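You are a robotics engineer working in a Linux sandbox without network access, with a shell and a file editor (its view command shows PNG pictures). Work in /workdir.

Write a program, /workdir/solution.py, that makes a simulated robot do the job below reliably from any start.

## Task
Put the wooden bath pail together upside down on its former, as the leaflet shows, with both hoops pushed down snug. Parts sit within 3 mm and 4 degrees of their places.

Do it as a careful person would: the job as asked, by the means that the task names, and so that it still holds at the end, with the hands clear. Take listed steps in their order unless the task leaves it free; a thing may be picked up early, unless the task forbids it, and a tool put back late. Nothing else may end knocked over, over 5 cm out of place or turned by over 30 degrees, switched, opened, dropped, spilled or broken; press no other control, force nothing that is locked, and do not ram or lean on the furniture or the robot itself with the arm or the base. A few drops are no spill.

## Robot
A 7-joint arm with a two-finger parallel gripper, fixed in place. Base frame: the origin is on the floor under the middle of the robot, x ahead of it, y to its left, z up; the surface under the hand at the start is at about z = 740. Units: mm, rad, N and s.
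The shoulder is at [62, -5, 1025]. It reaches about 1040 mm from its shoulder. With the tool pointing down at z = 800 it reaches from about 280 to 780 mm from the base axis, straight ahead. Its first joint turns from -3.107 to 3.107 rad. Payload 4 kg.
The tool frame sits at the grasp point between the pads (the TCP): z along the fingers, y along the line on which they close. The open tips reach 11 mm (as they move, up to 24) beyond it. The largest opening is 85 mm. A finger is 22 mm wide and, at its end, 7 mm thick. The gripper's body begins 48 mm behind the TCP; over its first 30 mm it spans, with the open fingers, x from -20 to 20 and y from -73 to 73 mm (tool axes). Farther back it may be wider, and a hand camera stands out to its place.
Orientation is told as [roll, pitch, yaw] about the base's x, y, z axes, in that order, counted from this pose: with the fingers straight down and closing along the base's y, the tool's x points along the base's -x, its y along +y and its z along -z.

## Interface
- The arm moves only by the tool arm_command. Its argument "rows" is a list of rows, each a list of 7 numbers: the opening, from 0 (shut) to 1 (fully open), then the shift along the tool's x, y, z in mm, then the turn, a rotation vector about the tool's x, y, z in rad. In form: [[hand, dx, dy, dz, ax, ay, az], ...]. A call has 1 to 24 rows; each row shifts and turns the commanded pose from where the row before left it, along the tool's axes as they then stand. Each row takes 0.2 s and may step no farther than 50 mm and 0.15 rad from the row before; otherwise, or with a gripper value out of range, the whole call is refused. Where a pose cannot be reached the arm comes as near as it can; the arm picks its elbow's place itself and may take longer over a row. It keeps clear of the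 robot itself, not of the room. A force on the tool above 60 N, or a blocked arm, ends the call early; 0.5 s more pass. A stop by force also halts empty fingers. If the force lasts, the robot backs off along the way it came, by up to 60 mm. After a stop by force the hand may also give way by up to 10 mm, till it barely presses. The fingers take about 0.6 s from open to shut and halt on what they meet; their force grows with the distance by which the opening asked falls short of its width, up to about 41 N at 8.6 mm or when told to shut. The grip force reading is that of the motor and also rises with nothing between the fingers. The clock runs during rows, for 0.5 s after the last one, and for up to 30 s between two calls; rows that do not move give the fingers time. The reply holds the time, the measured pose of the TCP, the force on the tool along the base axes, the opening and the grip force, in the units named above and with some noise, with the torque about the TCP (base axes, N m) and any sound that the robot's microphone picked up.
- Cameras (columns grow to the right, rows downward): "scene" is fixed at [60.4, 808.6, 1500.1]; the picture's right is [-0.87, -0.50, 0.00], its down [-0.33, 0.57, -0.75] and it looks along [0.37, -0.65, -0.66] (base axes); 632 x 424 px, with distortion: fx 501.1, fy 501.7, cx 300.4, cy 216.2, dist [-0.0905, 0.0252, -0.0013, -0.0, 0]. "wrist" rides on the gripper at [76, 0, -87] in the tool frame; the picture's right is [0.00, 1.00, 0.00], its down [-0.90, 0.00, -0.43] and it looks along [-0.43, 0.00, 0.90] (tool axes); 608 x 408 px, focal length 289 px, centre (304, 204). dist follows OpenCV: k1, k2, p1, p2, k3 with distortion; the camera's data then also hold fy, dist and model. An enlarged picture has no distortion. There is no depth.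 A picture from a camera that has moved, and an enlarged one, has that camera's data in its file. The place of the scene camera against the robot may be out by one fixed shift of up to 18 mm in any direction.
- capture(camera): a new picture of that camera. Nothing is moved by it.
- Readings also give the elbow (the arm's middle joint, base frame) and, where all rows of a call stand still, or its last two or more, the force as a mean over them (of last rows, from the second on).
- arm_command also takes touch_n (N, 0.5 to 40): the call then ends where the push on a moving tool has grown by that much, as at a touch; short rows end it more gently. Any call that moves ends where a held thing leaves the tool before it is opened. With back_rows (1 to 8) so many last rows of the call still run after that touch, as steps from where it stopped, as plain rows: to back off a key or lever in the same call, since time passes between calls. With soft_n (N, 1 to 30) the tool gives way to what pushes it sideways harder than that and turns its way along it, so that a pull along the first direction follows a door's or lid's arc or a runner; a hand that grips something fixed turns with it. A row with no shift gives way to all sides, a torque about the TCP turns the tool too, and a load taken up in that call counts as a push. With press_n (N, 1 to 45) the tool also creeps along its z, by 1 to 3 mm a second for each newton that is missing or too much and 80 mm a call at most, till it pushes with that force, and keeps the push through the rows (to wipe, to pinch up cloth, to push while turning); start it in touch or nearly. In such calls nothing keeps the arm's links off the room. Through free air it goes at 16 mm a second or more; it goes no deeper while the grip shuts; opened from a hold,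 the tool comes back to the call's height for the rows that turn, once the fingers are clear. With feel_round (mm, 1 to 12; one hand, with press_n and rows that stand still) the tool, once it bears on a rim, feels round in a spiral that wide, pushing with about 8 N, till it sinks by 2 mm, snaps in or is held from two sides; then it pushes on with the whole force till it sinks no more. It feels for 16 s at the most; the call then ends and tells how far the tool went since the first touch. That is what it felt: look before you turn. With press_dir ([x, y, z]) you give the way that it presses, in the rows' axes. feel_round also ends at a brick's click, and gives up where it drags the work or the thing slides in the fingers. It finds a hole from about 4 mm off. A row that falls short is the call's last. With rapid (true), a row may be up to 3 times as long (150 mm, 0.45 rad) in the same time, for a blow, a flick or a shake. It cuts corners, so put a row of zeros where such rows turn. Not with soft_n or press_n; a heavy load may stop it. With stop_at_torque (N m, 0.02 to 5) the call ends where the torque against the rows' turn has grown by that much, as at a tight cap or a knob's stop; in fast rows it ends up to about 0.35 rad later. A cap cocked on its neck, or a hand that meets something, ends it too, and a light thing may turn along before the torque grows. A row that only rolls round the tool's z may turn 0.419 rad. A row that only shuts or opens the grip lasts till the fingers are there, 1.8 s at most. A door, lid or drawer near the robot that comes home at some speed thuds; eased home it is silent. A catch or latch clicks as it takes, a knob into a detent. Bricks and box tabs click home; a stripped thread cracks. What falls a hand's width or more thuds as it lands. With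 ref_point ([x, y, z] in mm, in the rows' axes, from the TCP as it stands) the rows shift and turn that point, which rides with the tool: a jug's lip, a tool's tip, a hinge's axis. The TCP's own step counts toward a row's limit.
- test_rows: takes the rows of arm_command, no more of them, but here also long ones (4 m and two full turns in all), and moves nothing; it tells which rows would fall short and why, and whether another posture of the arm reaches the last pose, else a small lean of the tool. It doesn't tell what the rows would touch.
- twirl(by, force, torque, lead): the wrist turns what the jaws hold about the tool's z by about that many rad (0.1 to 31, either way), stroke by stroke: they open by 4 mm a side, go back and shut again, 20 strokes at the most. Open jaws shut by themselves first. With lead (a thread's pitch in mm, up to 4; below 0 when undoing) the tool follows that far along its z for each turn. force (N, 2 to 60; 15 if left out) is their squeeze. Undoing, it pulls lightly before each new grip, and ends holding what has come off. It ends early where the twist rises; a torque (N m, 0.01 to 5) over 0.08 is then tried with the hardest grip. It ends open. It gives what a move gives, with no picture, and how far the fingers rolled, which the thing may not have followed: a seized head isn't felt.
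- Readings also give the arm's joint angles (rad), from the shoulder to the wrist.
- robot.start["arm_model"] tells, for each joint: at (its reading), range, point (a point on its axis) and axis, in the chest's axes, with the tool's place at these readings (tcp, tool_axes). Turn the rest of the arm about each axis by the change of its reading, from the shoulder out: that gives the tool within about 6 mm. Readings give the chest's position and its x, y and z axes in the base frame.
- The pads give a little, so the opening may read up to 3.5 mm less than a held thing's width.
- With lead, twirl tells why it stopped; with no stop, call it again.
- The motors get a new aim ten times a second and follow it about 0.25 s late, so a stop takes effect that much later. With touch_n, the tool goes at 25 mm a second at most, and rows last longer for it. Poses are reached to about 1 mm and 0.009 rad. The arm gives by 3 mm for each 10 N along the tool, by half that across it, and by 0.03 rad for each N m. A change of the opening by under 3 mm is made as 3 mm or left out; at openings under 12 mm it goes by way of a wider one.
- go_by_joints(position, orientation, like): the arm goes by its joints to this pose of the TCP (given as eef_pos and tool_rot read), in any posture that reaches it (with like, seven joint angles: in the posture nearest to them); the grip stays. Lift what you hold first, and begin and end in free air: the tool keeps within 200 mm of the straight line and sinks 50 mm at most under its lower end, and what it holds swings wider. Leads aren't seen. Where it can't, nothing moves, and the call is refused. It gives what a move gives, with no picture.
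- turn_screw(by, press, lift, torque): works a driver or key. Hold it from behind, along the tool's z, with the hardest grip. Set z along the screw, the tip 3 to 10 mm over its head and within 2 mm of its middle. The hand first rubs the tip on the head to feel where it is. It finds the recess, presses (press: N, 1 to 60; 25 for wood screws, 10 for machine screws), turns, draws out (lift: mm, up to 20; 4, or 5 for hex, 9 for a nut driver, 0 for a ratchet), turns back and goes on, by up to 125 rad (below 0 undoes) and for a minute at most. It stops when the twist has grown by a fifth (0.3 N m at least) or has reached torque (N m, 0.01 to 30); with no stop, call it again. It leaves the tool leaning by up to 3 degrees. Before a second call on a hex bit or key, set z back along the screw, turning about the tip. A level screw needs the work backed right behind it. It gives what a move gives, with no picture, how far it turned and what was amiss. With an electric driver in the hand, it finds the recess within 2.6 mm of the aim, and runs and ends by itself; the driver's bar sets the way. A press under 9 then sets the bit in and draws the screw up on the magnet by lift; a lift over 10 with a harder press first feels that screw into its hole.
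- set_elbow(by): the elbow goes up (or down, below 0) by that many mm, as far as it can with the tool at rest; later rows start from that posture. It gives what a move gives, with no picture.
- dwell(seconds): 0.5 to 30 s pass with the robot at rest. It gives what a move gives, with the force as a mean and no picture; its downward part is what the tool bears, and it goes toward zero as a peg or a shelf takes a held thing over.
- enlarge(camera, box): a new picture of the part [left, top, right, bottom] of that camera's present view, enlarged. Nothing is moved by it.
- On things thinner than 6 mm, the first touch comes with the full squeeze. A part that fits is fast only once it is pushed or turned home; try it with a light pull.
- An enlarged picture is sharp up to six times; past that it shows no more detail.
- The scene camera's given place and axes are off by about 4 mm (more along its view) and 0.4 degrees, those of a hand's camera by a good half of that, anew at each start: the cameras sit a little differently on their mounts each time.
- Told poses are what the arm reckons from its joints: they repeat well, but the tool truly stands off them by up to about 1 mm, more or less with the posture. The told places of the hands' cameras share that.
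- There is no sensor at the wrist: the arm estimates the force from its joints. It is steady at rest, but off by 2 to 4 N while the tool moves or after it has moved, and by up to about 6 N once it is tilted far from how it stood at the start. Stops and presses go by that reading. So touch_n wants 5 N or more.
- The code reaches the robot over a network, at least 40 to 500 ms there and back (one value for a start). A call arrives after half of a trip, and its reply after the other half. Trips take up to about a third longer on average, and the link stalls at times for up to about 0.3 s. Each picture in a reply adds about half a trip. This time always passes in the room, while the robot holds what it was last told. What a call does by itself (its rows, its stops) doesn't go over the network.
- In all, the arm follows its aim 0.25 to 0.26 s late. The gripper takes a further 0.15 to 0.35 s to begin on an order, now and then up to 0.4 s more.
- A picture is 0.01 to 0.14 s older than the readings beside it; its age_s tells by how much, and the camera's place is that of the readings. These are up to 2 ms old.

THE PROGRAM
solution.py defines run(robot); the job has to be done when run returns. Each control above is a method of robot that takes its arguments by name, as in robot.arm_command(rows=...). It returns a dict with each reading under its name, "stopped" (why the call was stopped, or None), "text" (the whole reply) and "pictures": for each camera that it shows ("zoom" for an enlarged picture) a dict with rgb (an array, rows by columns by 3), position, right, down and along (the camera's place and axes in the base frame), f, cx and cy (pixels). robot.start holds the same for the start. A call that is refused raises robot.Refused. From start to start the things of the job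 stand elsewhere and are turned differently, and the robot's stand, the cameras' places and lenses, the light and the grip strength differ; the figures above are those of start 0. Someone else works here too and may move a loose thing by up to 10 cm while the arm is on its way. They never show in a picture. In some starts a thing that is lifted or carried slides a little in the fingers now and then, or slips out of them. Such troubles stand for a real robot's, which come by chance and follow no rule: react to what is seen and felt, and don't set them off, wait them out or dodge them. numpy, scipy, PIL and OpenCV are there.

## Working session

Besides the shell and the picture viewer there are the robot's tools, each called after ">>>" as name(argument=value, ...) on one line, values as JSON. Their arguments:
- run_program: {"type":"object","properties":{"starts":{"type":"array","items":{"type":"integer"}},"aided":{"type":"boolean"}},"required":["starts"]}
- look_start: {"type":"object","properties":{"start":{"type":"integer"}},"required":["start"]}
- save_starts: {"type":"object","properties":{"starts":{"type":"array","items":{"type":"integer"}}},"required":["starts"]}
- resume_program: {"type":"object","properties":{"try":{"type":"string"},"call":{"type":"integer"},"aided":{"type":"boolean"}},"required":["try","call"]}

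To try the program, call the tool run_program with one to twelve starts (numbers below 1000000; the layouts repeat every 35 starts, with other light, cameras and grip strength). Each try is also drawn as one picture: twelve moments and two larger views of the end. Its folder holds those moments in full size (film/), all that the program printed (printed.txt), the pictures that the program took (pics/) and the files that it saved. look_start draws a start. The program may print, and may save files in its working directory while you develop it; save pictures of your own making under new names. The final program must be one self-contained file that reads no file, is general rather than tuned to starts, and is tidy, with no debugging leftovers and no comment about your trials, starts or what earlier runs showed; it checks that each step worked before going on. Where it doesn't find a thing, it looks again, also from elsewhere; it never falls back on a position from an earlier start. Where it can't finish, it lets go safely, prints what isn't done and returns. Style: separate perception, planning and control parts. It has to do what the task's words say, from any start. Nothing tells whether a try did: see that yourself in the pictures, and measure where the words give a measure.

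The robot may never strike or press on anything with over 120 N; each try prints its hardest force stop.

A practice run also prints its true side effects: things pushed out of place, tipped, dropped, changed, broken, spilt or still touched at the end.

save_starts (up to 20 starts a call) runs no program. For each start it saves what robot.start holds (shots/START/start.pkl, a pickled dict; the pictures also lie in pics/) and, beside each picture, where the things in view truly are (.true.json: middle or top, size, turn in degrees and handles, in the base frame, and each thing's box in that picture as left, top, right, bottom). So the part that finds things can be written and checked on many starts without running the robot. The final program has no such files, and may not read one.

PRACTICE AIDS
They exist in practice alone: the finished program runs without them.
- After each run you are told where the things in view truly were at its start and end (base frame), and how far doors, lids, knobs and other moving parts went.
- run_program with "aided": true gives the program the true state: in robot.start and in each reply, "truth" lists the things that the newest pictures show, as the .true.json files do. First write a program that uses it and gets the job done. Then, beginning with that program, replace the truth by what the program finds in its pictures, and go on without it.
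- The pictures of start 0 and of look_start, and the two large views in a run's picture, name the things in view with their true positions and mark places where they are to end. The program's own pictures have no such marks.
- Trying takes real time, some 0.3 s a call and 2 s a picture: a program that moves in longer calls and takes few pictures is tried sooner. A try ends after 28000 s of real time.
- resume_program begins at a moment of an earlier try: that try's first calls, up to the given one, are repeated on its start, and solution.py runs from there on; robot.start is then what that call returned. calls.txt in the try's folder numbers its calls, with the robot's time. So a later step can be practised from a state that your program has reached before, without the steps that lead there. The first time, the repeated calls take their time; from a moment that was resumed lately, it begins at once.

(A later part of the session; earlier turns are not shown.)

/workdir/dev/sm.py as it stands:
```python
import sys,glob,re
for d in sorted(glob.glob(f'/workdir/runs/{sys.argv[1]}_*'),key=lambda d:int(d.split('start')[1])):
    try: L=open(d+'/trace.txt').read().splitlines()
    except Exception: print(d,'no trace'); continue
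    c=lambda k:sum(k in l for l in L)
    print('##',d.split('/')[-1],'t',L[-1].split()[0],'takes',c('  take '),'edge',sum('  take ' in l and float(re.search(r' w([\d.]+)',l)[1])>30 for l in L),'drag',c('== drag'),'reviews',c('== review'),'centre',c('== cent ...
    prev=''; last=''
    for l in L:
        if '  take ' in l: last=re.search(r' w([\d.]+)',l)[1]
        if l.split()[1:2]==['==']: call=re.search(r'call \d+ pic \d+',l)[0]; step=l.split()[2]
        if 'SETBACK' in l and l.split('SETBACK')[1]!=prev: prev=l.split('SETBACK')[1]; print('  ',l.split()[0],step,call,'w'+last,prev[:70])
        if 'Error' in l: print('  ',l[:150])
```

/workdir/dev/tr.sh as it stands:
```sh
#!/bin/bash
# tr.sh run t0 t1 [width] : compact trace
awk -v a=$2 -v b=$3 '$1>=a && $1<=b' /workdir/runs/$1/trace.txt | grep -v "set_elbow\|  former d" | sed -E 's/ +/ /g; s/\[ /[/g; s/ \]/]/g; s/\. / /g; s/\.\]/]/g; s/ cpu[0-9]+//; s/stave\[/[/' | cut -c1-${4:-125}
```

>>> run_program(starts=[106,107,109,111,113,117,119,122,129,135,136,139], aided=true)

```text
start 106: the program ran to its end; ended at 974 s after 535 calls; force stops 0; side effects: none; picture: runs/025_start106/film.png
truly, at the start (base frame, mm): pail former middle [509.0, 164.0, 789.0], turned -91.0 degrees; pail bottom middle [462.0, -75.0, 791.0], turned -98.0 degrees; pail stave middle [369.0, 586.0, 796.0], turned 180.0 degrees; pail stave middle [516.0, 563.0, 752.0], turned -178.0 degrees; pail stave middle [369.0, 460.0, 796.0], turned 180.0 degrees; pail stave middle [369.0, 397.0, 796.0], turned 180.0 degrees; pail stave middle [369.0, 334.0, 796.0], turned 180.0 degrees; pail stave middle [429.0, 586.0, 796.0], turned 180.0 degrees; pail stave middle [429.0, 523.0, 796.0], turned 180.0 degrees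; pail stave middle [429.0, 460.0, 796.0], turned 180.0 degrees; pail stave middle [429.0, 397.0, 796.0], turned 180.0 degrees; pail stave middle [429.0, 334.0, 796.0], turned 180.0 degrees; thin copper hoop middle [571.0, 420.0, 752.0], turned -90.0 degrees; broad copper hoop middle [657.0, -215.0, 756.0], turned 27.0 degrees; hoop board middle [540.0, -132.0, 763.0], turned -98.0 degrees
truly, at the end (base frame, mm): pail former middle [509.0, 164.0, 789.0], turned -91.0 degrees; pail bottom middle [509.0, 164.0, 843.0], turned -98.0 degrees; pail stave middle [434.0, 188.0, 808.0], turned 162.0 degrees; pail stave middle [463.0, 100.0, 808.0], turned -126.0 degrees; pail stave middle [434.0, 139.0, 808.0], turned -162.0 degrees; pail stave middle [584.0, 187.0, 808.0], turned 17.0 degrees; pail stave middle [555.0, 100.0, 808.0], turned -54.0 degrees; pail stave middle [464.0, 228.0, 808.0], turned 125.0 degrees; pail stave middle [510.0, 242.0, 808.0], turned 89.0 degrees; pail stave middle [556.0, 227.0, 808.0], turned 53.0 degrees; pail stave middle [584.0, 139.0, 808.0], turned -18.0 degrees; pail stave middle [509.0, 85.0, 808.0], turned -90.0 degrees; thin copper hoop middle [509.0, 164.0, 784.0], turned -40.0 degrees; broad copper hoop middle [509.0, 164.0, 832.0], turned 144.0 degrees; hoop board middle [540.0, -132.0, 763.0], turned -98.0 degrees; stave rack middle [504.0, 461.0, 758.0], turned -90.0 degrees
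The pail is together.
t 974 calls 535 pics 155 cpu 80

start 107: the program ran to its end; ended at 1531 s after 755 calls; force stops 0; side effects: none; picture: runs/025_start107/film.png
truly, at the start (base frame, mm): pail former middle [469.0, 17.0, 789.0], turned -96.0 degrees; pail bottom middle [481.0, -232.0, 791.0], turned -87.0 degrees; pail stave middle [412.0, 444.0, 796.0], turned -176.0 degrees; pail stave middle [416.0, 381.0, 796.0], turned -176.0 degrees; pail stave middle [420.0, 318.0, 796.0], turned -176.0 degrees; pail stave middle [424.0, 255.0, 796.0], turned -176.0 degrees; pail stave middle [428.0, 193.0, 796.0], turned -176.0 degrees; pail stave middle [472.0, 448.0, 796.0], turned -176.0 degrees; pail stave middle [476.0, 385.0, 796.0], turned -176.0 degrees; pail stave middle [552.0, 416.0, 752.0], turned 31.0 degrees; pail stave middle [484.0, 259.0, 796.0], turned -176.0 degrees; pail stave middle [488.0, 196.0, 796.0], turned -176.0 degrees; thin copper hoop middle [624.0, 291.0, 752.0], turned -86.0 degrees; broad copper hoop middle [667.0, -328.0, 756.0], turned 142.0 degrees; stave rack middle [556.0, 327.0, 758.0], turned -86.0 degrees; hoop board middle [568.0, -273.0, 763.0], turned -87.0 degrees
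truly, at the end (base frame, mm): pail former middle [469.0, 17.0, 789.0], turned -96.0 degrees; pail bottom middle [469.0, 17.0, 843.0], turned -74.0 degrees; pail stave middle [471.0, 95.0, 808.0], turned 89.0 degrees; pail stave middle [544.0, 39.0, 808.0], turned 17.0 degrees; pail stave middle [543.0, -9.0, 808.0], turned -19.0 degrees; pail stave middle [514.0, -48.0, 809.0], turned -55.0 degrees; pail stave middle [421.0, -45.0, 808.0], turned -127.0 degrees; pail stave middle [517.0, 79.0, 808.0], turned 53.0 degrees; pail stave middle [424.0, 81.0, 808.0], turned 125.0 degrees; pail stave middle [395.0, 43.0, 808.0], turned 161.0 degrees; pail stave middle [394.0, -6.0, 808.0], turned -163.0 degrees; pail stave middle [467.0, -62.0, 808.0], turned -91.0 degrees; thin copper hoop middle [469.0, 17.0, 780.0], turned -174.0 degrees; broad copper hoop middle [469.0, 17.0, 829.0], turned -108.0 degrees; hoop board middle [568.0, -273.0, 763.0], turned -87.0 degrees
The pail is together.
t 1531 calls 755 pics 228 cpu 179

start 109: the program ran to its end; ended at 3625 s after 1599 calls; force stops 0; side effects: none; picture: runs/025_start109/film.png
truly, at the start (base frame, mm): pail former middle [614.0, 114.0, 789.0], turned -97.0 degrees; pail bottom middle [531.0, -140.0, 791.0], turned -90.0 degrees; pail stave middle [473.0, 550.0, 796.0], turned 178.0 degrees; pail stave middle [471.0, 487.0, 796.0], turned 178.0 degrees; pail stave middle [469.0, 424.0, 796.0], turned 178.0 degrees; pail stave middle [467.0, 361.0, 796.0], turned 178.0 degrees; pail stave middle [465.0, 298.0, 796.0], turned 178.0 degrees; pail stave middle [533.0, 548.0, 796.0], turned 178.0 degrees; pail stave middle [606.0, 517.0, 752.0], turned -110.0 degrees; pail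 stave middle [529.0, 422.0, 796.0], turned 178.0 degrees; pail stave middle [527.0, 359.0, 796.0], turned 178.0 degrees; pail stave middle [525.0, 296.0, 796.0], turned 178.0 degrees; thin copper hoop middle [670.0, 378.0, 752.0], turned -92.0 degrees; broad copper hoop middle [718.0, -208.0, 756.0], turned 126.0 degrees
truly, at the end (base frame, mm): pail former middle [615.0, 114.0, 789.0], turned -97.0 degrees; pail bottom middle [615.0, 115.0, 843.0], turned -71.0 degrees; pail stave middle [540.0, 139.0, 808.0], turned 164.0 degrees; pail stave middle [662.0, 178.0, 808.0], turned 54.0 degrees; pail stave middle [690.0, 138.0, 808.0], turned 18.0 degrees; pail stave middle [691.0, 90.0, 808.0], turned -17.0 degrees; pail stave middle [616.0, 34.0, 808.0], turned -90.0 degrees; pail stave middle [540.0, 90.0, 808.0], turned -163.0 degrees; pail stave middle [616.0, 193.0, 808.0], turned 90.0 degrees; pail stave middle [498.0, 541.0, 768.0], turned 160.0 degrees; pail stave middle [663.0, 50.0, 808.0], turned -54.0 degrees; pail stave middle [568.0, 178.0, 808.0], turned 126.0 degrees; thin copper hoop middle [660.0, 373.0, 752.0], turned -91.0 degrees; broad copper hoop middle [718.0, -208.0, 756.0], turned 126.0 degrees; stave rack middle [593.0, 415.0, 758.0], turned -91.0 degrees
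Not done: the staves and what comes after.
t 3625 calls 1599 pics 544 cpu 551

start 111: the program ran to its end; ended at 8756 s after 2584 calls; force stops 0; side effects: pail stave9 on the floor; picture: runs/025_start111/film.png
truly, at the start (base frame, mm): pail former middle [623.0, 7.0, 789.0], turned -89.0 degrees; pail bottom middle [566.0, -212.0, 791.0], turned -90.0 degrees; pail stave middle [525.0, 439.0, 796.0], turned 177.0 degrees; pail stave middle [521.0, 376.0, 796.0], turned 177.0 degrees; pail stave middle [518.0, 313.0, 796.0], turned 177.0 degrees; pail stave middle [514.0, 250.0, 796.0], turned 177.0 degrees; pail stave middle [510.0, 187.0, 796.0], turned 177.0 degrees; pail stave middle [585.0, 435.0, 796.0], turned 177.0 degrees; pail stave middle [658.0, 394.0, 752.0], turned 38.0 degrees; pail stave middle [578.0, 309.0, 796.0], turned 177.0 degrees; pail stave middle [574.0, 246.0, 796.0], turned 177.0 degrees; pail stave middle [570.0, 184.0, 796.0], turned 177.0 degrees; thin copper hoop middle [717.0, 261.0, 752.0], turned -93.0 degrees; broad copper hoop middle [730.0, -336.0, 756.0], turned -168.0 degrees
truly, at the end (base frame, mm): pail former middle [621.0, 9.0, 789.0], turned -89.0 degrees; pail bottom middle [621.0, 9.0, 843.0], turned -92.0 degrees; pail stave middle [697.0, 31.0, 808.0], turned 17.0 degrees; pail stave middle [623.0, 88.0, 808.0], turned 88.0 degrees; pail stave middle [576.0, 74.0, 808.0], turned 125.0 degrees; pail stave middle [519.0, 198.0, 753.0], turned 20.0 degrees; pail stave middle [696.0, -17.0, 808.0], turned -19.0 degrees; pail stave middle [484.0, 425.0, 746.0], turned 4.0 degrees; pail stave middle [666.0, -57.0, 808.0], turned -57.0 degrees; pail stave middle [618.0, -71.0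, 808.0], turned -91.0 degrees; pail stave middle [394.0, -66.0, 6.0], turned 146.0 degrees; thin copper hoop middle [784.0, 274.0, 752.0], turned -87.0 degrees; broad copper hoop middle [730.0, -336.0, 756.0], turned -168.0 degrees; hoop board middle [651.0, -257.0, 763.0], turned -90.0 degrees
Not done: the staves and what comes after.
t 8756 calls 2584 pics 1107 cpu 3707

start 113: the program ran to its end; ended at 6301 s after 1989 calls; force stops 0; side effects: none; picture: runs/025_start113/film.png
truly, at the start (base frame, mm): pail former middle [535.0, 98.0, 789.0], turned -2.0 degrees; pail bottom middle [470.0, -120.0, 791.0], turned -90.0 degrees; pail stave middle [417.0, 539.0, 796.0], turned -177.0 degrees; pail stave middle [421.0, 476.0, 796.0], turned -177.0 degrees; pail stave middle [425.0, 413.0, 796.0], turned -177.0 degrees; pail stave middle [429.0, 350.0, 796.0], turned -177.0 degrees; pail stave middle [432.0, 287.0, 796.0], turned -177.0 degrees; pail stave middle [477.0, 543.0, 796.0], turned -177.0 degrees; pail stave middle [481.0, 480.0, 796.0], turned -177.0 degrees; pail stave middle [547.0, 521.0, 752.0], turned -11.0 degrees; pail stave middle [489.0, 354.0, 796.0], turned -177.0 degrees; pail stave middle [492.0, 291.0, 796.0], turned -177.0 degrees; thin copper hoop middle [629.0, 385.0, 752.0], turned -87.0 degrees; broad copper hoop middle [650.0, -257.0, 756.0], turned 119.0 degrees; stave rack middle [561.0, 421.0, 758.0], turned -87.0 degrees
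truly, at the end (base frame, mm): pail former middle [535.0, 98.0, 789.0], turned -2.0 degrees; pail bottom middle [535.0, 98.0, 843.0], turned -69.0 degrees; pail stave middle [610.0, 122.0, 808.0], turned 18.0 degrees; pail stave middle [644.0, 296.0, 752.0], turned 143.0 degrees; pail stave middle [515.0, 496.0, 770.0], turned -167.0 degrees; pail stave middle [610.0, 73.0, 808.0], turned -16.0 degrees; pail stave middle [581.0, 34.0, 808.0], turned -54.0 degrees; pail stave middle [535.0, 177.0, 808.0], turned 90.0 degrees; pail stave middle [618.0, 526.0, 752.0], turned -8.0 degrees; pail stave middle [582.0, 162.0, 808.0], turned 54.0 degrees; pail stave middle [534.0, 19.0, 808.0], turned -90.0 degrees; thin copper hoop middle [707.0, 395.0, 752.0], turned -83.0 degrees; broad copper hoop middle [650.0, -257.0, 756.0], turned 119.0 degrees; stave rack middle [637.0, 427.0, 758.0], turned -84.0 degrees
Not done: the staves and what comes after.
t 6301 calls 1989 pics 734 cpu 2680

start 117: the program ran to its end; ended at 1257 s after 562 calls; force stops 0; side effects: pail stave2 on the floor; picture: runs/025_start117/film.png
truly, at the start (base frame, mm): pail former middle [598.0, 112.0, 789.0], turned -93.0 degrees; pail bottom middle [516.0, -129.0, 791.0], turned -87.0 degrees; pail stave middle [449.0, 531.0, 796.0], turned -178.0 degrees; pail stave middle [451.0, 468.0, 796.0], turned -178.0 degrees; pail stave middle [453.0, 405.0, 796.0], turned -178.0 degrees; pail stave middle [455.0, 342.0, 796.0], turned -178.0 degrees; pail stave middle [457.0, 279.0, 796.0], turned -178.0 degrees; pail stave middle [509.0, 533.0, 796.0], turned -178.0 degrees; pail stave middle [511.0, 470.0, 796.0], turned -178.0 degrees; pail stave middle [513.0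, 407.0, 796.0], turned -178.0 degrees; pail stave middle [515.0, 344.0, 796.0], turned -178.0 degrees; pail stave middle [517.0, 281.0, 796.0], turned -178.0 degrees; thin copper hoop middle [704.0, 413.0, 752.0], turned 148.0 degrees; broad copper hoop middle [721.0, -227.0, 756.0], turned -150.0 degrees
truly, at the end (base frame, mm): pail former middle [598.0, 112.0, 789.0], turned -93.0 degrees; pail bottom middle [598.0, 112.0, 843.0], turned -77.0 degrees; pail stave middle [523.0, 89.0, 808.0], turned -162.0 degrees; pail stave middle [523.0, 138.0, 808.0], turned 162.0 degrees; pail stave middle [344.0, 428.0, 6.0], turned 57.0 degrees; pail stave middle [674.0, 136.0, 808.0], turned 18.0 degrees; pail stave middle [644.0, 48.0, 808.0], turned -54.0 degrees; pail stave middle [553.0, 177.0, 808.0], turned 125.0 degrees; pail stave middle [600.0, 192.0, 808.0], turned 89.0 degrees; pail stave middle [646.0, 176.0, 808.0], turned 53.0 degrees; pail stave middle [673.0, 87.0, 808.0], turned -18.0 degrees; pail stave middle [597.0, 33.0, 808.0], turned -91.0 degrees; thin copper hoop middle [705.0, 414.0, 752.0], turned 148.0 degrees; broad copper hoop middle [721.0, -227.0, 756.0], turned -150.0 degrees; stave rack middle [590.0, 410.0, 758.0], turned -88.0 degrees
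Not done: the staves and what comes after.
t 1257 calls 562 pics 198 cpu 301

start 119: the program ran to its end; ended at 1344 s after 674 calls; force stops 0; side effects: none; picture: runs/025_start119/film.png
truly, at the start (base frame, mm): pail former middle [517.0, 111.0, 789.0], turned -97.0 degrees; pail bottom middle [452.0, -141.0, 791.0], turned -97.0 degrees; pail stave middle [361.0, 536.0, 796.0], turned -172.0 degrees; pail stave middle [369.0, 473.0, 796.0], turned -172.0 degrees; pail stave middle [377.0, 411.0, 796.0], turned -172.0 degrees; pail stave middle [385.0, 348.0, 796.0], turned -172.0 degrees; pail stave middle [394.0, 286.0, 796.0], turned -172.0 degrees; pail stave middle [420.0, 544.0, 796.0], turned -172.0 degrees; pail stave middle [428.0, 481.0, 796.0], turned -172.0 degrees; pail stave middle [437.0, 419.0, 796.0], turned -172.0 degrees; pail stave middle [445.0, 356.0, 796.0], turned -172.0 degrees; pail stave middle [453.0, 294.0, 796.0], turned -172.0 degrees; thin copper hoop middle [601.0, 424.0, 752.0], turned -24.0 degrees; broad copper hoop middle [648.0, -251.0, 756.0], turned -30.0 degrees; stave rack middle [512.0, 429.0, 758.0], turned -82.0 degrees
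truly, at the end (base frame, mm): pail former middle [517.0, 111.0, 789.0], turned -97.0 degrees; pail bottom middle [517.0, 111.0, 843.0], turned -87.0 degrees; pail stave middle [470.0, 49.0, 808.0], turned -127.0 degrees; pail stave middle [471.0, 175.0, 808.0], turned 125.0 degrees; pail stave middle [442.0, 88.0, 808.0], turned -163.0 degrees; pail stave middle [592.0, 135.0, 808.0], turned 17.0 degrees; pail stave middle [562.0, 47.0, 808.0], turned -55.0 degrees; pail stave middle [442.0, 137.0, 808.0], turned 161.0 degrees; pail stave middle [518.0, 190.0, 808.0], turned 89.0 degrees; pail stave middle [564.0, 174.0, 808.0], turned 53.0 degrees; pail stave middle [591.0, 86.0, 808.0], turned -19.0 degrees; pail stave middle [516.0, 33.0, 808.0], turned -91.0 degrees; thin copper hoop middle [517.0, 111.0, 780.0], turned 8.0 degrees; broad copper hoop middle [517.0, 111.0, 829.0], turned -44.0 degrees; stave rack middle [512.0, 429.0, 758.0], turned -82.0 degrees; hoop board middle [530.0, -196.0, 763.0], turned -97.0 degrees
The pail is together.
t 1344 calls 674 pics 213 cpu 106

start 122: the program ran to its end; ended at 1448 s after 731 calls; force stops 0; side effects: none; picture: runs/025_start122/film.png
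truly, at the start (base frame, mm): pail former middle [570.0, -3.0, 789.0], turned -88.0 degrees; pail bottom middle [468.0, -249.0, 791.0], turned -95.0 degrees; pail stave middle [419.0, 436.0, 796.0], turned 180.0 degrees; pail stave middle [419.0, 373.0, 796.0], turned 180.0 degrees; pail stave middle [419.0, 310.0, 796.0], turned 180.0 degrees; pail stave middle [419.0, 247.0, 796.0], turned 180.0 degrees; pail stave middle [419.0, 184.0, 796.0], turned 180.0 degrees; pail stave middle [479.0, 436.0, 796.0], turned 180.0 degrees; pail stave middle [562.0, 416.0, 752.0], turned -76.0 degrees; pail stave middle [479.0, 310.0, 796.0], turned 180.0 degrees; pail stave middle [479.0, 247.0, 796.0], turned 180.0 degrees; pail stave middle [479.0, 184.0, 796.0], turned 180.0 degrees; thin copper hoop middle [621.0, 270.0, 752.0], turned -90.0 degrees; broad copper hoop middle [657.0, -323.0, 756.0], turned -174.0 degrees; stave rack middle [555.0, 310.0, 758.0], turned -90.0 degrees
truly, at the end (base frame, mm): pail former middle [570.0, -3.0, 789.0], turned -88.0 degrees; pail bottom middle [570.0, -3.0, 843.0], turned -85.0 degrees; pail stave middle [571.0, 76.0, 808.0], turned 89.0 degrees; pail stave middle [524.0, -66.0, 808.0], turned -126.0 degrees; pail stave middle [617.0, 60.0, 808.0], turned 53.0 degrees; pail stave middle [645.0, 21.0, 808.0], turned 17.0 degrees; pail stave middle [616.0, -67.0, 808.0], turned -55.0 degrees; pail stave middle [496.0, 23.0, 808.0], turned 161.0 degrees; pail stave middle [495.0, -26.0, 808.0], turned -163.0 degrees; pail stave middle [525.0, 62.0, 808.0], turned 125.0 degrees; pail stave middle [645.0, -28.0, 808.0], turned -19.0 degrees; pail stave middle [570.0, -81.0, 808.0], turned -90.0 degrees; thin copper hoop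 middle [570.0, -3.0, 784.0], turned -81.0 degrees; broad copper hoop middle [570.0, -3.0, 832.0], turned -93.0 degrees; stave rack middle [555.0, 310.0, 758.0], turned -90.0 degrees; hoop board middle [548.0, -301.0, 763.0], turned -95.0 degrees
The pail is together.
t 1448 calls 731 pics 215 cpu 146

start 129: the program ran to its end; ended at 2106 s after 1021 calls; force stops 0; side effects: none; picture: runs/025_start129/film.png
truly, at the start (base frame, mm): pail former middle [531.0, 101.0, 789.0], turned -83.0 degrees; pail bottom middle [446.0, -143.0, 791.0], turned -90.0 degrees; pail stave middle [416.0, 533.0, 796.0], turned -178.0 degrees; pail stave middle [417.0, 470.0, 796.0], turned -178.0 degrees; pail stave middle [419.0, 407.0, 796.0], turned -178.0 degrees; pail stave middle [421.0, 344.0, 796.0], turned -178.0 degrees; pail stave middle [423.0, 281.0, 796.0], turned -178.0 degrees; pail stave middle [567.0, 537.0, 752.0], turned -107.0 degrees; pail stave middle [477.0, 472.0, 796.0], turned -178.0 degrees; pail stave middle [479.0, 409.0, 796.0], turned -178.0 degrees; pail stave middle [481.0, 346.0, 796.0], turned -178.0 degrees; pail stave middle [483.0, 283.0, 796.0], turned -178.0 degrees; thin copper hoop middle [644.0, 381.0, 752.0], turned -78.0 degrees; broad copper hoop middle [645.0, -244.0, 756.0], turned -99.0 degrees
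truly, at the end (base frame, mm): pail former middle [531.0, 101.0, 789.0], turned -83.0 degrees; pail bottom middle [531.0, 101.0, 843.0], turned -80.0 degrees; pail stave middle [606.0, 125.0, 808.0], turned 18.0 degrees; pail stave middle [456.0, 125.0, 808.0], turned 162.0 degrees; pail stave middle [485.0, 37.0, 808.0], turned -126.0 degrees; pail stave middle [577.0, 165.0, 808.0], turned 54.0 degrees; pail stave middle [577.0, 37.0, 808.0], turned -54.0 degrees; pail stave middle [485.0, 165.0, 808.0], turned 126.0 degrees; pail stave middle [531.0, 180.0, 808.0], turned 90.0 degrees; pail stave middle [606.0, 76.0, 808.0], turned -18.0 degrees; pail stave middle [456.0, 77.0, 808.0], turned -162.0 degrees; pail stave middle [531.0, 22.0, 808.0], turned -90.0 degrees; thin copper hoop middle [531.0, 101.0, 782.0], turned -57.0 degrees; broad copper hoop middle [531.0, 101.0, 831.0], turned -78.0 degrees; hoop board middle [531.0, -188.0, 763.0], turned -90.0 degrees; stave rack middle [560.0, 407.0, 758.0], turned -87.0 degrees
The pail is together.
t 2106 calls 1021 pics 315 cpu 335

start 135: the program ran to its end; ended at 708 s after 410 calls; force stops 0; side effects: none; picture: runs/025_start135/film.png
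truly, at the start (base frame, mm): pail former middle [670.0, -53.0, 789.0], turned -92.0 degrees; pail bottom middle [616.0, -322.0, 791.0], turned -88.0 degrees; pail stave middle [520.0, 403.0, 796.0], turned 177.0 degrees; pail stave middle [517.0, 340.0, 796.0], turned 177.0 degrees; pail stave middle [514.0, 277.0, 796.0], turned 177.0 degrees; pail stave middle [512.0, 214.0, 796.0], turned 177.0 degrees; pail stave middle [509.0, 151.0, 796.0], turned 177.0 degrees; pail stave middle [580.0, 400.0, 796.0], turned 177.0 degrees; pail stave middle [577.0, 337.0, 796.0], turned 177.0 degrees; pail stave middle [653.0, 386.0, 752.0], turned 33.0 degrees; pail stave middle [571.0, 211.0, 796.0], turned 177.0 degrees; pail stave middle [569.0, 148.0, 796.0], turned 177.0 degrees; thin copper hoop middle [714.0, 228.0, 752.0], turned -93.0 degrees; broad copper hoop middle [745.0, -341.0, 756.0], turned -63.0 degrees; stave rack middle [650.0, 271.0, 758.0], turned -93.0 degrees
truly, at the end (base frame, mm): pail former middle [670.0, -53.0, 789.0], turned -92.0 degrees; pail bottom middle [670.0, -53.0, 843.0], turned -59.0 degrees; pail stave middle [595.0, -77.0, 808.0], turned -162.0 degrees; pail stave middle [624.0, 10.0, 808.0], turned 126.0 degrees; pail stave middle [717.0, 10.0, 808.0], turned 54.0 degrees; pail stave middle [745.0, -29.0, 808.0], turned 18.0 degrees; pail stave middle [717.0, -117.0, 808.0], turned -54.0 degrees; pail stave middle [595.0, -29.0, 808.0], turned 162.0 degrees; pail stave middle [670.0, 25.0, 808.0], turned 90.0 degrees; pail stave middle [624.0, -117.0, 808.0], turned -126.0 degrees; pail stave middle [745.0, -78.0, 808.0], turned -18.0 degrees; pail stave middle [670.0, -132.0, 808.0], turned -90.0 degrees; thin copper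 hoop middle [670.0, -54.0, 784.0], turned -133.0 degrees; broad copper hoop middle [670.0, -53.0, 832.0], turned 36.0 degrees; stave rack middle [650.0, 271.0, 758.0], turned -93.0 degrees; hoop board middle [702.0, -364.0, 763.0], turned -88.0 degrees
The pail is together.
t 708 calls 410 pics 116 cpu 37

start 136: the program ran to its end; ended at 1823 s after 767 calls; force stops 0; side effects: none; picture: runs/025_start136/film.png
truly, at the start (base frame, mm): pail former middle [618.0, -46.0, 789.0], turned -87.0 degrees; pail bottom middle [570.0, -282.0, 791.0], turned -89.0 degrees; pail stave middle [671.0, 373.0, 752.0], turned 106.0 degrees; pail stave middle [519.0, 323.0, 796.0], turned 180.0 degrees; pail stave middle [519.0, 260.0, 796.0], turned 180.0 degrees; pail stave middle [519.0, 197.0, 796.0], turned 180.0 degrees; pail stave middle [519.0, 134.0, 796.0], turned 180.0 degrees; pail stave middle [579.0, 386.0, 796.0], turned 180.0 degrees; pail stave middle [579.0, 323.0, 796.0], turned 180.0 degrees; pail stave middle [579.0, 260.0, 796.0], turned 180.0 degrees; pail stave middle [579.0, 197.0, 796.0], turned 180.0 degrees; pail stave middle [579.0, 134.0, 796.0], turned 180.0 degrees; thin copper hoop middle [771.0, 211.0, 752.0], turned 146.0 degrees; broad copper hoop middle [589.0, -411.0, 756.0], turned 171.0 degrees; stave rack middle [655.0, 260.0, 758.0], turned -90.0 degrees
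truly, at the end (base frame, mm): pail former middle [618.0, -46.0, 789.0], turned -87.0 degrees; pail bottom middle [619.0, -46.0, 843.0], turned -69.0 degrees; pail stave middle [572.0, 18.0, 808.0], turned 126.0 degrees; pail stave middle [665.0, 18.0, 808.0], turned 54.0 degrees; pail stave middle [693.0, -72.0, 808.0], turned -19.0 degrees; pail stave middle [539.0, -79.0, 811.0], turned -160.0 degrees; pail stave middle [578.0, 259.0, 796.0], turned -178.0 degrees; pail stave middle [619.0, 33.0, 808.0], turned 90.0 degrees; pail stave middle [694.0, -21.0, 808.0], turned 18.0 degrees; pail stave middle [664.0, -111.0, 808.0], turned -54.0 degrees; pail stave middle [617.0, -126.0, 808.0], turned -91.0 degrees; pail stave middle [544.0, -21.0, 808.0], turned 162.0 degrees; thin copper hoop middle [771.0, 212.0, 752.0], turned 146.0 degrees; broad copper hoop middle [589.0, -411.0, 756.0], turned 171.0 degrees; hoop board middle [656.0, -325.0, 763.0], turned -89.0 degrees
Not done: the staves and what comes after.
t 1823 calls 767 pics 249 cpu 356

start 139: the program ran to its end; ended at 1481 s after 753 calls; force stops 0; side effects: none; picture: runs/025_start139/film.png
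truly, at the start (base frame, mm): pail former middle [487.0, 107.0, 789.0], turned -96.0 degrees; pail bottom middle [403.0, -136.0, 791.0], turned -89.0 degrees; pail stave middle [369.0, 536.0, 796.0], turned 180.0 degrees; pail stave middle [369.0, 473.0, 796.0], turned 180.0 degrees; pail stave middle [509.0, 552.0, 752.0], turned -47.0 degrees; pail stave middle [369.0, 347.0, 796.0], turned 180.0 degrees; pail stave middle [369.0, 284.0, 796.0], turned 180.0 degrees; pail stave middle [429.0, 536.0, 796.0], turned 180.0 degrees; pail stave middle [429.0, 473.0, 796.0], turned 180.0 degrees; pail stave middle [429.0, 410.0, 796.0], turned 180.0 degrees; pail stave middle [429.0, 347.0, 796.0], turned 180.0 degrees; pail stave middle [429.0, 284.0, 796.0], turned 180.0 degrees; thin copper hoop middle [613.0, 382.0, 752.0], turned -122.0 degrees; broad copper hoop middle [568.0, -254.0, 756.0], turned -162.0 degrees; hoop board middle [489.0, -180.0, 763.0], turned -89.0 degrees; stave rack middle [505.0, 410.0, 758.0], turned -90.0 degrees
truly, at the end (base frame, mm): pail former middle [487.0, 107.0, 789.0], turned -96.0 degrees; pail bottom middle [487.0, 107.0, 843.0], turned -78.0 degrees; pail stave middle [441.0, 170.0, 808.0], turned 126.0 degrees; pail stave middle [534.0, 170.0, 808.0], turned 54.0 degrees; pail stave middle [413.0, 131.0, 808.0], turned 162.0 degrees; pail stave middle [562.0, 83.0, 808.0], turned -18.0 degrees; pail stave middle [534.0, 43.0, 808.0], turned -54.0 degrees; pail stave middle [487.0, 185.0, 808.0], turned 90.0 degrees; pail stave middle [412.0, 82.0, 808.0], turned -162.0 degrees; pail stave middle [562.0, 131.0, 808.0], turned 18.0 degrees; pail stave middle [441.0, 43.0, 808.0], turned -126.0 degrees; pail stave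 middle [487.0, 28.0, 808.0], turned -90.0 degrees; thin copper hoop middle [487.0, 107.0, 781.0], turned -52.0 degrees; broad copper hoop middle [487.0, 107.0, 831.0], turned -6.0 degrees; hoop board middle [489.0, -180.0, 763.0], turned -89.0 degrees; stave rack middle [505.0, 410.0, 758.0], turned -90.0 degrees
The pail is together.
t 1481 calls 753 pics 224 cpu 172
```

```bash
cd /workdir; for d in runs/025_*; do echo "$(basename $d): $(grep -c DROP $d/trace.txt) drops: $(grep DROP $d/trace.txt | sed -E 's/ +DROP /:/; s/\.[0-9]//g; s/, /,/g; s/stave //' | tr '\n' ' ')"; done; python dev/sm.py 025 | grep -v "slipped out" | cut -c1-110 | awk '{k=$2 $8 $9 $10 $11 $12; if (k==p) n++; else {if(n) print "      x" n+1; n=0; print}; p=k}'
```

```text
025_start106: 2 drops: 336:[495,459,918] 341 849:broad hoop [514,183,932] 341 
025_start107: 8 drops: 212:[544,118,1000] 381 246:[553,71,1003] 381 369:[479,385,899] 381 710:[555,240,922] 381 845:[527,281,1003] 381 996:[551,187,850] 381 1111:[527,152,912] 381 1321:thin hoop [555,17,930] 381 
025_start109: 5 drops: 175:[591,295,999] 437 693:[545,329,946] 437 1171:[566,181,1000] 436 1865:[521,553,849] 424 2693:[506,397,975] 427 
025_start111: 8 drops: 588:[623,-77,1000] 479 954:[621,-77,999] 479 1009:[648,185,999] 479 1804:[604,238,954] 479 6426:[640,302,1014] 477 6494:[707,394,866] 477 6559:[718,215,837] 477 6740:[649,238,917] 477 
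025_start113: 5 drops: 564:[529,388,999] 352 926:[603,283,1005] 352 1803:[682,226,906] 352 1871:[580,323,906] 352 2178:[566,475,924] 352 
025_start117: 5 drops: 328:[594,323,1005] 419 393:[475,461,898] 419 595:[589,272,1008] 419 637:[600,392,913] 419 676:[488,447,922] 419 
025_start119: 7 drops: 394:[381,411,900] 329 522:[524,295,1021] 329 829:thin hoop [645,348,787] 329 995:broad hoop [709,-47,927] 329 1060:broad hoop [677,27,792] 329 1179:broad hoop [560,-21,894] 329 1247:broad hoop [592,148,930] 329 
025_start122: 8 drops: 288:[524,309,999] 370 353:[559,275,999] 370 380:[524,436,979] 370 504:[499,179,953] 370 720:[602,275,841] 370 940:[523,306,954] 370 1087:[610,283,906] 370 1236:thin hoop [555,82,929] 370 
025_start129: 9 drops: 221:[587,202,1000] 364 250:[481,344,898] 364 323:[500,407,939] 364 633:[547,424,1002] 364 812:[577,251,952] 364 1237:[631,372,784] 364 1279:[503,309,947] 364 1723:[549,266,1007] 364 1992:broad hoop [603,-172,828] 364 
025_start135: 0 drops: 
025_start136: 7 drops: 169:[636,-70,1001] 488 281:[643,197,999] 488 429:[622,283,899] 488 955:[615,347,917] 488 1019:[652,-237,907] 488 1316:[722,0,911] 488 1462:[537,-71,1001] 488 
025_start139: 9 drops: 155:[488,23,1000] 322 250:[525,259,999] 322 353:[477,472,999] 322 545:[438,473,899] 322 765:[488,382,923] 322 962:[510,250,1006] 322 1117:thin hoop [615,144,928] 322 1288:broad hoop [546,-72,918] 322 1331:broad hoop [438,36,928] 322 
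## 025_start106 t 971 takes 18 edge 3 drag 0 reviews 10 centre 1 joints 1
## 025_start107 t 1528 takes 27 edge 10 drag 2 reviews 30 centre 1 joints 0
## 025_start109 t 3619 takes 28 edge 11 drag 57 reviews 120 centre 1 joints 0
   920 move_stave call 396 pic 124 w52.6  the jaws missed the stave
      x2
   1995 drag call 843 pic 281 w9.3  the stave is not where it was
   2106 set_stave_down call 888 pic 297 w9.3  the stave is not seen in the fingers
   2513 drag call 1078 pic 362 w9.3  stopped in row 4: the held thing left the tool; the commanded pose is
   2550 move_stave call 1097 pic 369 w9.3  the stave is not where it was
## 025_start111 t 8737 takes 24 edge 11 drag 4 reviews 255 centre 1 joints 0
   1083 move_stave call 344 pic 147 w9.3  the stave is not where it was
   1684 set_stave_down call 539 pic 223 w52.0  something is in the way
      x3
   7182 review call 2136 pic 895 w52.0  a stave is not found
## 025_start113 t 6282 takes 16 edge 5 drag 77 reviews 168 centre 1 joints 0
   528 move_stave call 208 pic 80 w9.3  the stave is not where it was
   1074 set_stave_down call 376 pic 147 w52.0  something is in the way
   2624 drag call 906 pic 337 w9.3  the stave is not where it was
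   4574 drag call 1474 pic 542 w9.3  fell short
## 025_start117 t 1220 takes 16 edge 3 drag 0 reviews 32 centre 1 joints 0
   1028 review call 484 pic 161 w52.0  a stave is not found
## 025_start119 t 1341 takes 22 edge 2 drag 0 reviews 14 centre 1 joints 0
   620 set_stave_down call 319 pic 95 w50.7  something is in the way
## 025_start122 t 1445 takes 28 edge 12 drag 0 reviews 27 centre 1 joints 0
## 025_start129 t 2103 takes 34 edge 14 drag 7 reviews 51 centre 1 joints 0
## 025_start135 t 704 takes 15 edge 1 drag 0 reviews 4 centre 1 joints 0
   643 locate call 362 pic 100 w3.5  the jaws missed the broad hoop
   704 gauge call 402 pic 113 w3.5  there is no way to push the broad hoop down
## 025_start136 t 1814 takes 27 edge 12 drag 1 reviews 44 centre 1 joints 0
   1626 move_stave call 694 pic 216 w52.0  there is no way to take a stave
## 025_start139 t 1478 takes 28 edge 7 drag 2 reviews 24 centre 1 joints 0
```

```bash
cd /workdir && dev/tr.sh 025_start135 625 710 110 | grep -v "ease"; echo; dev/tr.sh 025_start136 1455 1700 110 | grep -v "ease\| r7[89]\.\| r80\."
```

```text
630 put broad hoop[745.3 -341.5 746.6] t0.1 s0.76 |e[0.3 -0.5 0.6] t0 y-63
634 confirm broad hoop[744.9 -341.3 746.5] t0.0 s0.76 |e[-0.1 -0.3 0.5] t0 y-63 d [-0.3 0.2 -0.1]
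634 take open22 w3.5 cost0.9 z [-6 6 -100] at [-58.7 58.7 26.9]
643 SETBACK the jaws missed the broad hoop
643 == recover call 375 pic 104
644 == take_round call 376 pic 104
644 == locate call 376 pic 104
656 put broad hoop[735.6 -392.7 746.6] t0.3 s0.78 |e[0.6 0.3 0.6] t0 y-63
667 put broad hoop[735.6 -392.9 746.5] t0.1 s0.76 |e[0.6 0.1 0.5] t0 y-63
671 confirm broad hoop[735.8 -392.5 746.5] t0.1 s0.76 |e[0.8 0.5 0.5] t0 y-63 d [0.2 0.4 0]
671 take open22 w3.5 cost1.8 z [17 9 -98] at [-4.2 83 28.4]
680 holding 3.7 3.7
680 == lay_hoop call 394 pic 111
684 inhand broad hoop[670.5 -53.8 898.5] t1.0 s0.44 |e[0.6 1.1 -0.5] t1 y36 d [0.6 0.1 2.5] [-0.1 -0.9 0]
688 put broad hoop[670.5 -54.1 821.5] t0.0 s0.00 |e[0.5 0.9 -77.5] t1 y36
691 == push_hoop call 402 pic 113
691 == gauge call 402 pic 113
704 put broad hoop[670.6 -53.7 821.3] t0.5 s0.81 |e[0.5 -0.7 -0.7] t0 y36
704 SETBACK there is no way to push the broad hoop down
704 == recover call 408 pic 116

1462 holding 9.1 9.1
1462 == set_stave_down call 626 pic 196
1462 DROP stave [537.5, -71.0, 1001.5] 488
1466 SETBACK the stave slipped out of the fingers
1466 == recover call 627 pic 196
1467 == review call 628 pic 196
1478 found [538.4 -79.2 810.8] t11.1 s0.77 r86.1 y-160 |e[-0.6 -0.2 -0.2] t11 y-160
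1478 == move_stave call 634 pic 199
1478 == review call 634 pic 199
1499 put rack[654.9 260.3 746] t0.0 s0.41
1499 put [708.5 58.4 748.8] t85.3 s0.85 y-164 up |e[-0.5 0.4 -0.2] t85 y-162
1499 == move_stave call 642 pic 202
1499 == drag call 642 pic 202
1509 confirm [708.9 58.5 748.8] t85.4 s0.85 y-163 up |e[-0.1 0.5 -0.2] t85 y-162 d [0.3 0.1 -0]
1516 put [733.3 83.1 748.8] t85.3 s0.85 y-164 up |e[24.3 25.1 -0.2] t85 y-162
1516 == review call 648 pic 203
1528 put rack[654.9 260.3 746] t0.0 s0.41
1528 put [734.8 80 749.2] t85.9 s0.87 y-149 up |e[-0.2 0 0.2] t85 y-153
1528 == move_stave call 654 pic 206
1539 confirm [734.9 80.3 749] t85.3 s0.87 y-153 up |e[-0.1 0.3 0] t85 y-153 d [0.1 0.3 -0.1]
1539 take open63 w52.0 cost0.4 z [5 12 -99] at [15.9 0 7.2]
1548 holding 52.3 52.3
1548 == set_stave_down call 660 pic 207
1552 inhand [670.5 320.7 821.5] t85.7 s0.74 y119 up |e[-0.5 0.7 -0.5] t85 y127 d [0.5 -0.3 0.5] [2.2 -0.7 -0.1
1560 put [670.2 320.5 752.6] t85.0 s0.74 y58 up |e[-0.8 0.5 -69.4] t85 y127
1564 == review call 667 pic 208
1575 put rack[654.9 260.3 746] t0.0 s0.41
1575 put [669.9 320 752.2] t85.1 s0.90 y58 up |e[-0.1 0 0.2] t85 y60
1575 == move_stave call 673 pic 211
1584 confirm [670.3 320.4 752] t85.0 s0.90 y58 up |e[0.3 0.4 0] t85 y60 d [0.4 0.4 -0.1]
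1584 take open63 w52.0 cost0.3 z [20 35 -91] at [16.1 0 14]
1593 holding 52.3 52.3
1593 == set_stave_down call 679 pic 212
1598 inhand [573.3 260.8 886.4] t1.7 s0.76 y-180 |e[1.3 0.8 0.4] t2 y-180 d [-0.3 0.4 2.4] [0 0.2 -0.2]
1608 put [576.6 260.1 797.6] t2.1 s0.76 y180 |e[4.6 0.1 -88.4] t2 y-180
1612 == review call 688 pic 213
1626 put rack[654.9 260.3 746] t0.0 s0.41
1626 put [578 259.1 795.6] t0.1 s0.75 y-178 |e[-0 0.1 -0.4] t0 y-178
1626 == move_stave call 694 pic 216
1626 SETBACK there is no way to take a stave
1626 == recover call 694 pic 216
1632 == review call 695 pic 216
1642 put rack[654.9 260.3 746] t0.0 s0.41
1642 found [577.8 259 796.1] t0.2 s0.74 y-178 |e[-0.2 0 0.1] t0 y-178
1642 == search_staves call 702 pic 219
1642 == overview call 702 pic 219
1667 found [538.2 -79.3 810.7] t11.2 s0.70 r86.3 y-160 |e[-0.8 -0.3 -0.3] t11 y-160
1667 == review call 710 pic 223
1682 found [538.6 -78.9 811] t11.1 s0.79 r85.8 y-160 |e[-0.4 0.1 0] t11 y-160
1682 == move_stave call 716 pic 226
1682 SETBACK there is no way to take a stave
1682 == recover call 716 pic 226
1689 == review call 717 pic 226
1698 found [538.4 -78.9 810.7] t11.2 s0.76 r86.0 y-161 |e[-0.6 0.1 -0.3] t11 y-160
1698 == search_staves call 723 pic 229
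1698 == overview call 723 pic 229
```

```bash
cd /workdir && dev/tr.sh 025_start109 690 1170 105 | grep -v "ease\| r7[89]\.\| r80\.\|put rack\|== review\|== move\|recover\|holding\|confirm" | head -40; echo ...; dev/tr.sh 025_start109 2680 2950 105 | grep -v "ease\| r7[89]\.\| r80\.\|put rack\|== review\|== move\|recover\|holding\|confirm" | head -30
```

```text
693 == set_stave_down call 301 pic 96
693 DROP stave [545.4, 329.6, 946.7] 437
696 SETBACK the stave slipped out of the fingers
709 found [496 250.1 763.9] t89.2 s0.76 y-92 up |e[1 0.1 -0.1] t89 y-92
727 put [606.8 516.3 752.1] t95.1 s0.76 y-113 hollow |e[0.8 0.3 0.1] t95 y-110
735 take open62 w50.7 cost5.5 z [5 16 -99] at [-19.1 0 25]
744 == set_stave_down call 321 pic 103
748 inhand [650.1 387.4 822.8] t95.0 s0.82 y-29 hollow |e[0.1 0.4 1.8] t95 y-40 d [0 0 0] [-0 -0 0]
755 put [651.2 388.1 754.1] t95.0 s0.82 y-28 hollow |e[1.2 1.1 -66.9] t95 y-40
769 put [651 387.1 753.3] t94.7 s0.74 y-29 hollow |e[1 0.1 1.3] t95 y-31
777 take open63 w52.0 cost1.7 z [35 -20 -92] at [-17.6 -0 12.6]
787 == set_stave_down call 340 pic 108
794 inhand [497.6 422.3 883.9] t2.4 s0.92 y-2 |e[1.6 -0.7 -0.1] t3 y-2 d [-0.6 0.3 3.3] [0.3 -0.2 0.5]
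804 put [489.6 422.7 796.9] t2.0 s0.92 y-2 |e[-44.4 -60.3 13.9] t74 y-175
821 put [487.4 422.6 795.2] t0.2 s0.68 y-2 |e[0.4 -0.4 -0.8] t0 y-2
825 take open30 w9.3 cost0.1 z [9 0 -100] at [-4.3 0 64.4]
835 == set_stave_down call 363 pic 113
839 inhand [616.3 200.6 935.2] t0.7 s0.78 r87.2 y90 |e[0.3 -0.4 -0.8] t1 y90 d [0.1 0.3 -0.1] [-0.1 0.2 0
872 put [496.1 250.3 763.3] t89.1 s0.78 y-93 up |e[1.1 -0.7 -0.7] t89 y-93
872 == drag call 384 pic 120
888 put [529.9 259.3 763.3] t89.1 s0.78 y-93 up |e[34.9 8.3 -0.7] t89 y-93
900 found [495.3 231.7 745.4] t85.1 s0.89 y179 up |e[1.3 -0.3 -0.6] t85 y177
909 take open64 w52.6 cost3.4 z [-0 0 -100] at [20.8 -0 -4.4]
920 SETBACK the jaws missed the stave
933 put [496.2 234.6 746] t85.1 s0.80 y179 up |e[0.2 -0.4 0] t85 y178
946 put [496.3 234.7 746.2] t85.2 s0.91 y-180 up |e[0.3 -0.3 0.2] t85 y178
953 take open64 w52.6 cost3.7 z [-0 0 -100] at [20.8 -0 -4.4]
964 SETBACK the jaws missed the stave
978 put [498.5 238.9 745.9] t85.0 s0.90 y-179 up |e[0.5 -0.1 -0.1] t85 y180
992 put [498.2 239 745.9] t85.0 s0.83 y-179 up |e[0.2 0 -0.1] t85 y180
998 take open64 w52.6 cost4.6 z [-0 0 -100] at [20 -0 -4.5]
1008 SETBACK the jaws missed the stave
1023 put [497.7 239 746] t85.1 s0.75 y-178 up |e[0.7 0 0] t85 y180
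1038 put [497.7 238.7 745.9] t85.2 s0.96 y-176 up |e[0.7 -0.3 -0.1] t85 y180
1051 take open64 w52.6 cost5.3 z [-0 1 -100] at [20.2 0 -4.5]
1061 == set_stave_down call 464 pic 146
1069 inhand [650 387.3 819.7] t85.0 s0.86 y9 up |e[1 -0.7 -0.3] t85 y11 d [-0.5 0.6 2.7] [-0.7 -0.1 0.5]
1073 inhand [649 357.6 822.5] t84.8 s0.81 y-29 up |e[-0 -0.4 -0.5] t85 y-26 d [-0.2 -0 -0.1] [-0 0 0.1]
1080 put [649.6 357.5 753.3] t85.2 s0.81 y-34 up |e[0.6 -0.5 -69.7] t85 y-26
1096 put [649.7 357.5 752.6] t85.0 s0.87 y-33 up |e[0.7 -0.5 0.6] t85 y-30
...
2684 take open30 w9.3 cost9.9 z [21 -39 -90] at [-9.2 37.8 50.3]
2693 == set_stave_down call 1164 pic 398
2693 DROP stave [506.0, 397.9, 975.4] 427
2695 SETBACK the stave slipped out of the fingers
2708 found [500.5 546.1 768.8] t94.9 s0.76 y160 hollow |e[0.5 -0.9 0.8] t95 y160
2722 put [500.2 546.4 768.6] t94.8 s0.73 y160 hollow |e[0.2 -0.6 0.6] t95 y160
2722 == drag call 1178 pic 404
2735 put [500.2 511.4 768.6] t94.8 s0.73 y160 hollow |e[0.2 -35.6 0.6] t95 y160
2746 put [500.4 545.8 768.6] t95.0 s0.73 y160 hollow |e[1.4 -0.2 0.6] t95 y160
2746 == drag call 1190 pic 408
2760 put [500.4 510.8 768.6] t95.0 s0.73 y160 hollow |e[1.4 -35.2 0.6] t95 y160
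2772 put [500.3 545.9 768.1] t94.8 s0.74 y158 hollow |e[1.3 -0.1 0.1] t95 y158
2772 == drag call 1202 pic 412
2786 put [500.3 510.9 768.1] t94.8 s0.74 y158 hollow |e[1.3 -35.1 0.1] t95 y158
2797 put [500.3 545.7 768.2] t95.0 s0.73 y158 hollow |e[1.3 -0.3 0.2] t95 y159
2797 == drag call 1214 pic 416
2810 put [500.3 510.7 768.2] t95.0 s0.73 y158 hollow |e[1.3 -35.3 0.2] t95 y159
2821 found [500.1 545.7 768] t94.9 s0.79 y158 hollow |e[1.1 -0.3 -0] t95 y159
2821 == drag call 1226 pic 420
2837 put [500.1 510.7 768] t94.9 s0.79 y158 hollow |e[1.1 -35.3 -0] t95 y159
2847 found [499.9 545.7 768.4] t94.7 s0.82 y158 hollow |e[0.9 -0.3 0.4] t95 y159
2847 == drag call 1238 pic 424
2862 put [499.9 510.7 768.4] t94.7 s0.82 y158 hollow |e[0.9 -35.3 0.4] t95 y159
2873 found [500.1 545.3 768.3] t94.9 s0.74 y158 hollow |e[1.1 -0.7 0.3] t95 y159
2873 == drag call 1250 pic 428
2889 put [500.1 510.3 768.3] t94.9 s0.74 y158 hollow |e[1.1 -35.7 0.3] t95 y159
2900 put [500.2 545.3 768.2] t94.8 s0.77 y159 hollow |e[1.2 -0.7 0.2] t95 y159
2900 == drag call 1262 pic 432
2915 put [500.2 510.3 768.2] t94.8 s0.77 y159 hollow |e[1.2 -35.7 0.2] t95 y159
2926 put [500.3 544.9 768.4] t94.9 s0.74 y159 hollow |e[1.3 -0.1 0.4] t95 y160
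```

```bash
cd /workdir && dev/tr.sh 025_start113 0 1200 105 | grep -v "ease\| r7[89]\.\| r80\.\|== move\|recover\|holding\|confirm\|inhand\|set_stave" | cut -c1-100 | head -70
```

```text
0 == survey call 0 pic 0
0 == overview call 0 pic 0
34 put bottom[469.5 -119.4 788] t1.9 s0.70 |e[-0.5 0.7 2] t0 y-90
34 put thin hoop[629.1 386 743.2] t0.9 s0.49 |e[0.1 0.9 -2.8] t0 y-87
34 put broad hoop[649.6 -256.1 744.8] t4.8 s0.45 |e[-0 0.2 -1.2] t4 y119
34 board former[534.3 98.4 758] t0.0 s0.63 |e[-0.7 0.4 0] t0 y-2
34 board rack[559.5 421.1 746] t0.0 s0.25
34 board hoop board[516.6 -164.8 746] t0.0 s0.50
34 == search_staves call 18 pic 9
34 == review call 18 pic 9
54 put rack[559.5 421.1 746] t0.0 s0.25
54 found [545.8 520.1 751] t84.7 s0.64 y-73 up |e[-1.2 -0.9 -1] t95 y-11
54 found [488.2 354.5 796.8] t0.2 s0.59 y-176 |e[-0.8 0.5 0.8] t0 y-177
54 found [480.4 479.9 797.1] t0.3 s0.58 y-176 |e[-0.6 -0.1 1.1] t0 y-177
54 found [475.4 542.9 796.1] t1.4 s0.58 y-177 |e[-1.6 -0.1 0.1] t0 y-177
54 found [490.5 290.9 796.9] t2.1 s0.56 y-176 |e[-1.5 -0.1 0.9] t0 y-177
54 found [431.7 287.7 796] t0.3 s0.53 y-177 |e[-0.3 0.7 0] t0 y-177
54 == overview call 26 pic 13
91 found [416.2 539 796.3] t0.8 s0.58 y-175 |e[-0.8 0 0.3] t0 y-177
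91 found [375.3 -239.7 779.3] t83.2 s0.69 y5 hollow |e[-56.7 -526.7 -16.7] t0 y-177
91 found [419.4 476.9 796.5] t1.9 s0.51 y-177 |e[-1.6 0.9 0.5] t0 y-177
91 found [383.1 584.8 787.2] t28.1 s0.45 y178 up |e[-33.9 45.8 -8.8] t0 y-177
91 == review call 34 pic 17
112 put rack[559.5 421.1 746] t0.0 s0.25
112 put [476.9 542.4 795.5] t0.5 s0.64 y-177 |e[-0.1 -0.6 -0.5] t0 y-177
112 found [416.7 538.7 795.8] t0.2 s0.66 y-177 |e[-0.3 -0.3 -0.2] t0 y-177
112 found [420.6 476 795.9] t0.1 s0.60 y-177 |e[-0.4 -0 -0.1] t0 y-177
112 == review call 40 pic 20
146 == review call 46 pic 23
169 put rack[559.5 421.1 746] t0.0 s0.25
169 put [480.2 479.9 796.3] t0.2 s0.60 y-176 |e[-0.8 -0.1 0.3] t0 y-177
169 put [416.4 539.1 795.9] t0.3 s0.63 y-177 |e[-0.6 0.1 -0.1] t0 y-177
169 put [420.6 476.1 796] t0.1 s0.63 y-177 |e[-0.4 0.1 -0] t0 y-177
169 found [424.4 413.5 796] t0.1 s0.61 y-177 |e[-0.6 0.5 -0] t0 y-177
169 == review call 52 pic 26
194 put [416.3 539 795.9] t0.4 s0.65 y-177 |e[-0.7 0 -0.1] t0 y-177
194 == review call 58 pic 29
220 == review call 66 pic 33
244 put rack[559.5 421.1 746] t0.0 s0.25
244 put [546.7 520.8 752.2] t94.0 s0.60 y-7 hollow |e[-0.3 -0.2 0.2] t95 y-11
244 == review call 74 pic 37
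270 put rack[559.5 421.1 746] t0.0 s0.25
270 == review call 82 pic 41
289 put rack[559.5 421.1 746] t0.0 s0.25
289 put [476.9 542.4 795.8] t0.3 s0.63 y-176 |e[-0.1 -0.6 -0.2] t0 y-177
289 put [480.4 479.8 796.3] t0.3 s0.63 y-177 |e[-0.6 -0.2 0.3] t0 y-177
289 put [420.8 476.3 796.3] t0.3 s0.66 y-176 |e[-0.2 0.3 0.3] t0 y-177
289 put [424.5 413.4 796.3] t0.3 s0.65 y-177 |e[-0.5 0.4 0.3] t0 y-177
289 put [416.8 538.9 796.1] t0.5 s0.65 y-176 |e[-0.2 -0.1 0.1] t0 y-177
289 put [546.9 520.8 752.5] t94.3 s0.54 y-3 hollow |e[-0.1 -0.2 0.5] t95 y-11
289 == review call 90 pic 45
319 put rack[559.5 421.1 746] t0.0 s0.25
319 put [488.1 354.3 796.4] t0.2 s0.64 y-176 |e[-0.9 0.3 0.4] t0 y-177
319 put [491.8 291.2 795.5] t0.1 s0.61 y-176 |e[-0.2 0.2 -0.5] t0 y-177
319 put [432 287.6 795.9] t0.4 s0.59 y-176 |e[-0 0.6 -0.1] t0 y-177
319 put [424.2 413.5 796.1] t0.4 s0.57 y-176 |e[-0.8 0.5 0.1] t0 y-177
319 found [428.2 350.9 795.9] t0.3 s0.61 y-177 |e[-0.8 0.9 -0.1] t0 y-177
319 == take_round call 98 pic 49
319 == locate call 98 pic 49
336 put bottom[470.1 -120 786.9] t0.5 s0.84 |e[0.1 -0 0.9] t0 y-90
336 put pedestal[470.1 -120 786.9] t0.0 s0.00
341 take open52 w10.0 cost0.3 z [34 93 -16] at [-26.3 -72.4 4.7]
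357 == lay_bottom call 114 pic 53
366 put bottom[533.4 74.9 838.7] t0.2 s0.77 |e[-0.6 -3.1 -54.3] t1 y-70
370 == locate call 122 pic 55
382 put bottom[531.9 78 838.7] t0.6 s0.76 |e[-0 0.1 0.7] t0 y-69
382 == centre_bottom call 128 pic 58
393 put bottom[534.1 98.3 838.7] t0.6 s0.76 |e[2.2 20.3 0.7] t0 y-69
393 == locate call 134 pic 59
406 put bottom[533.9 97.9 838.9] t0.5 s0.83 |e[-1.1 -0.1 0.9] t0 y-69
```

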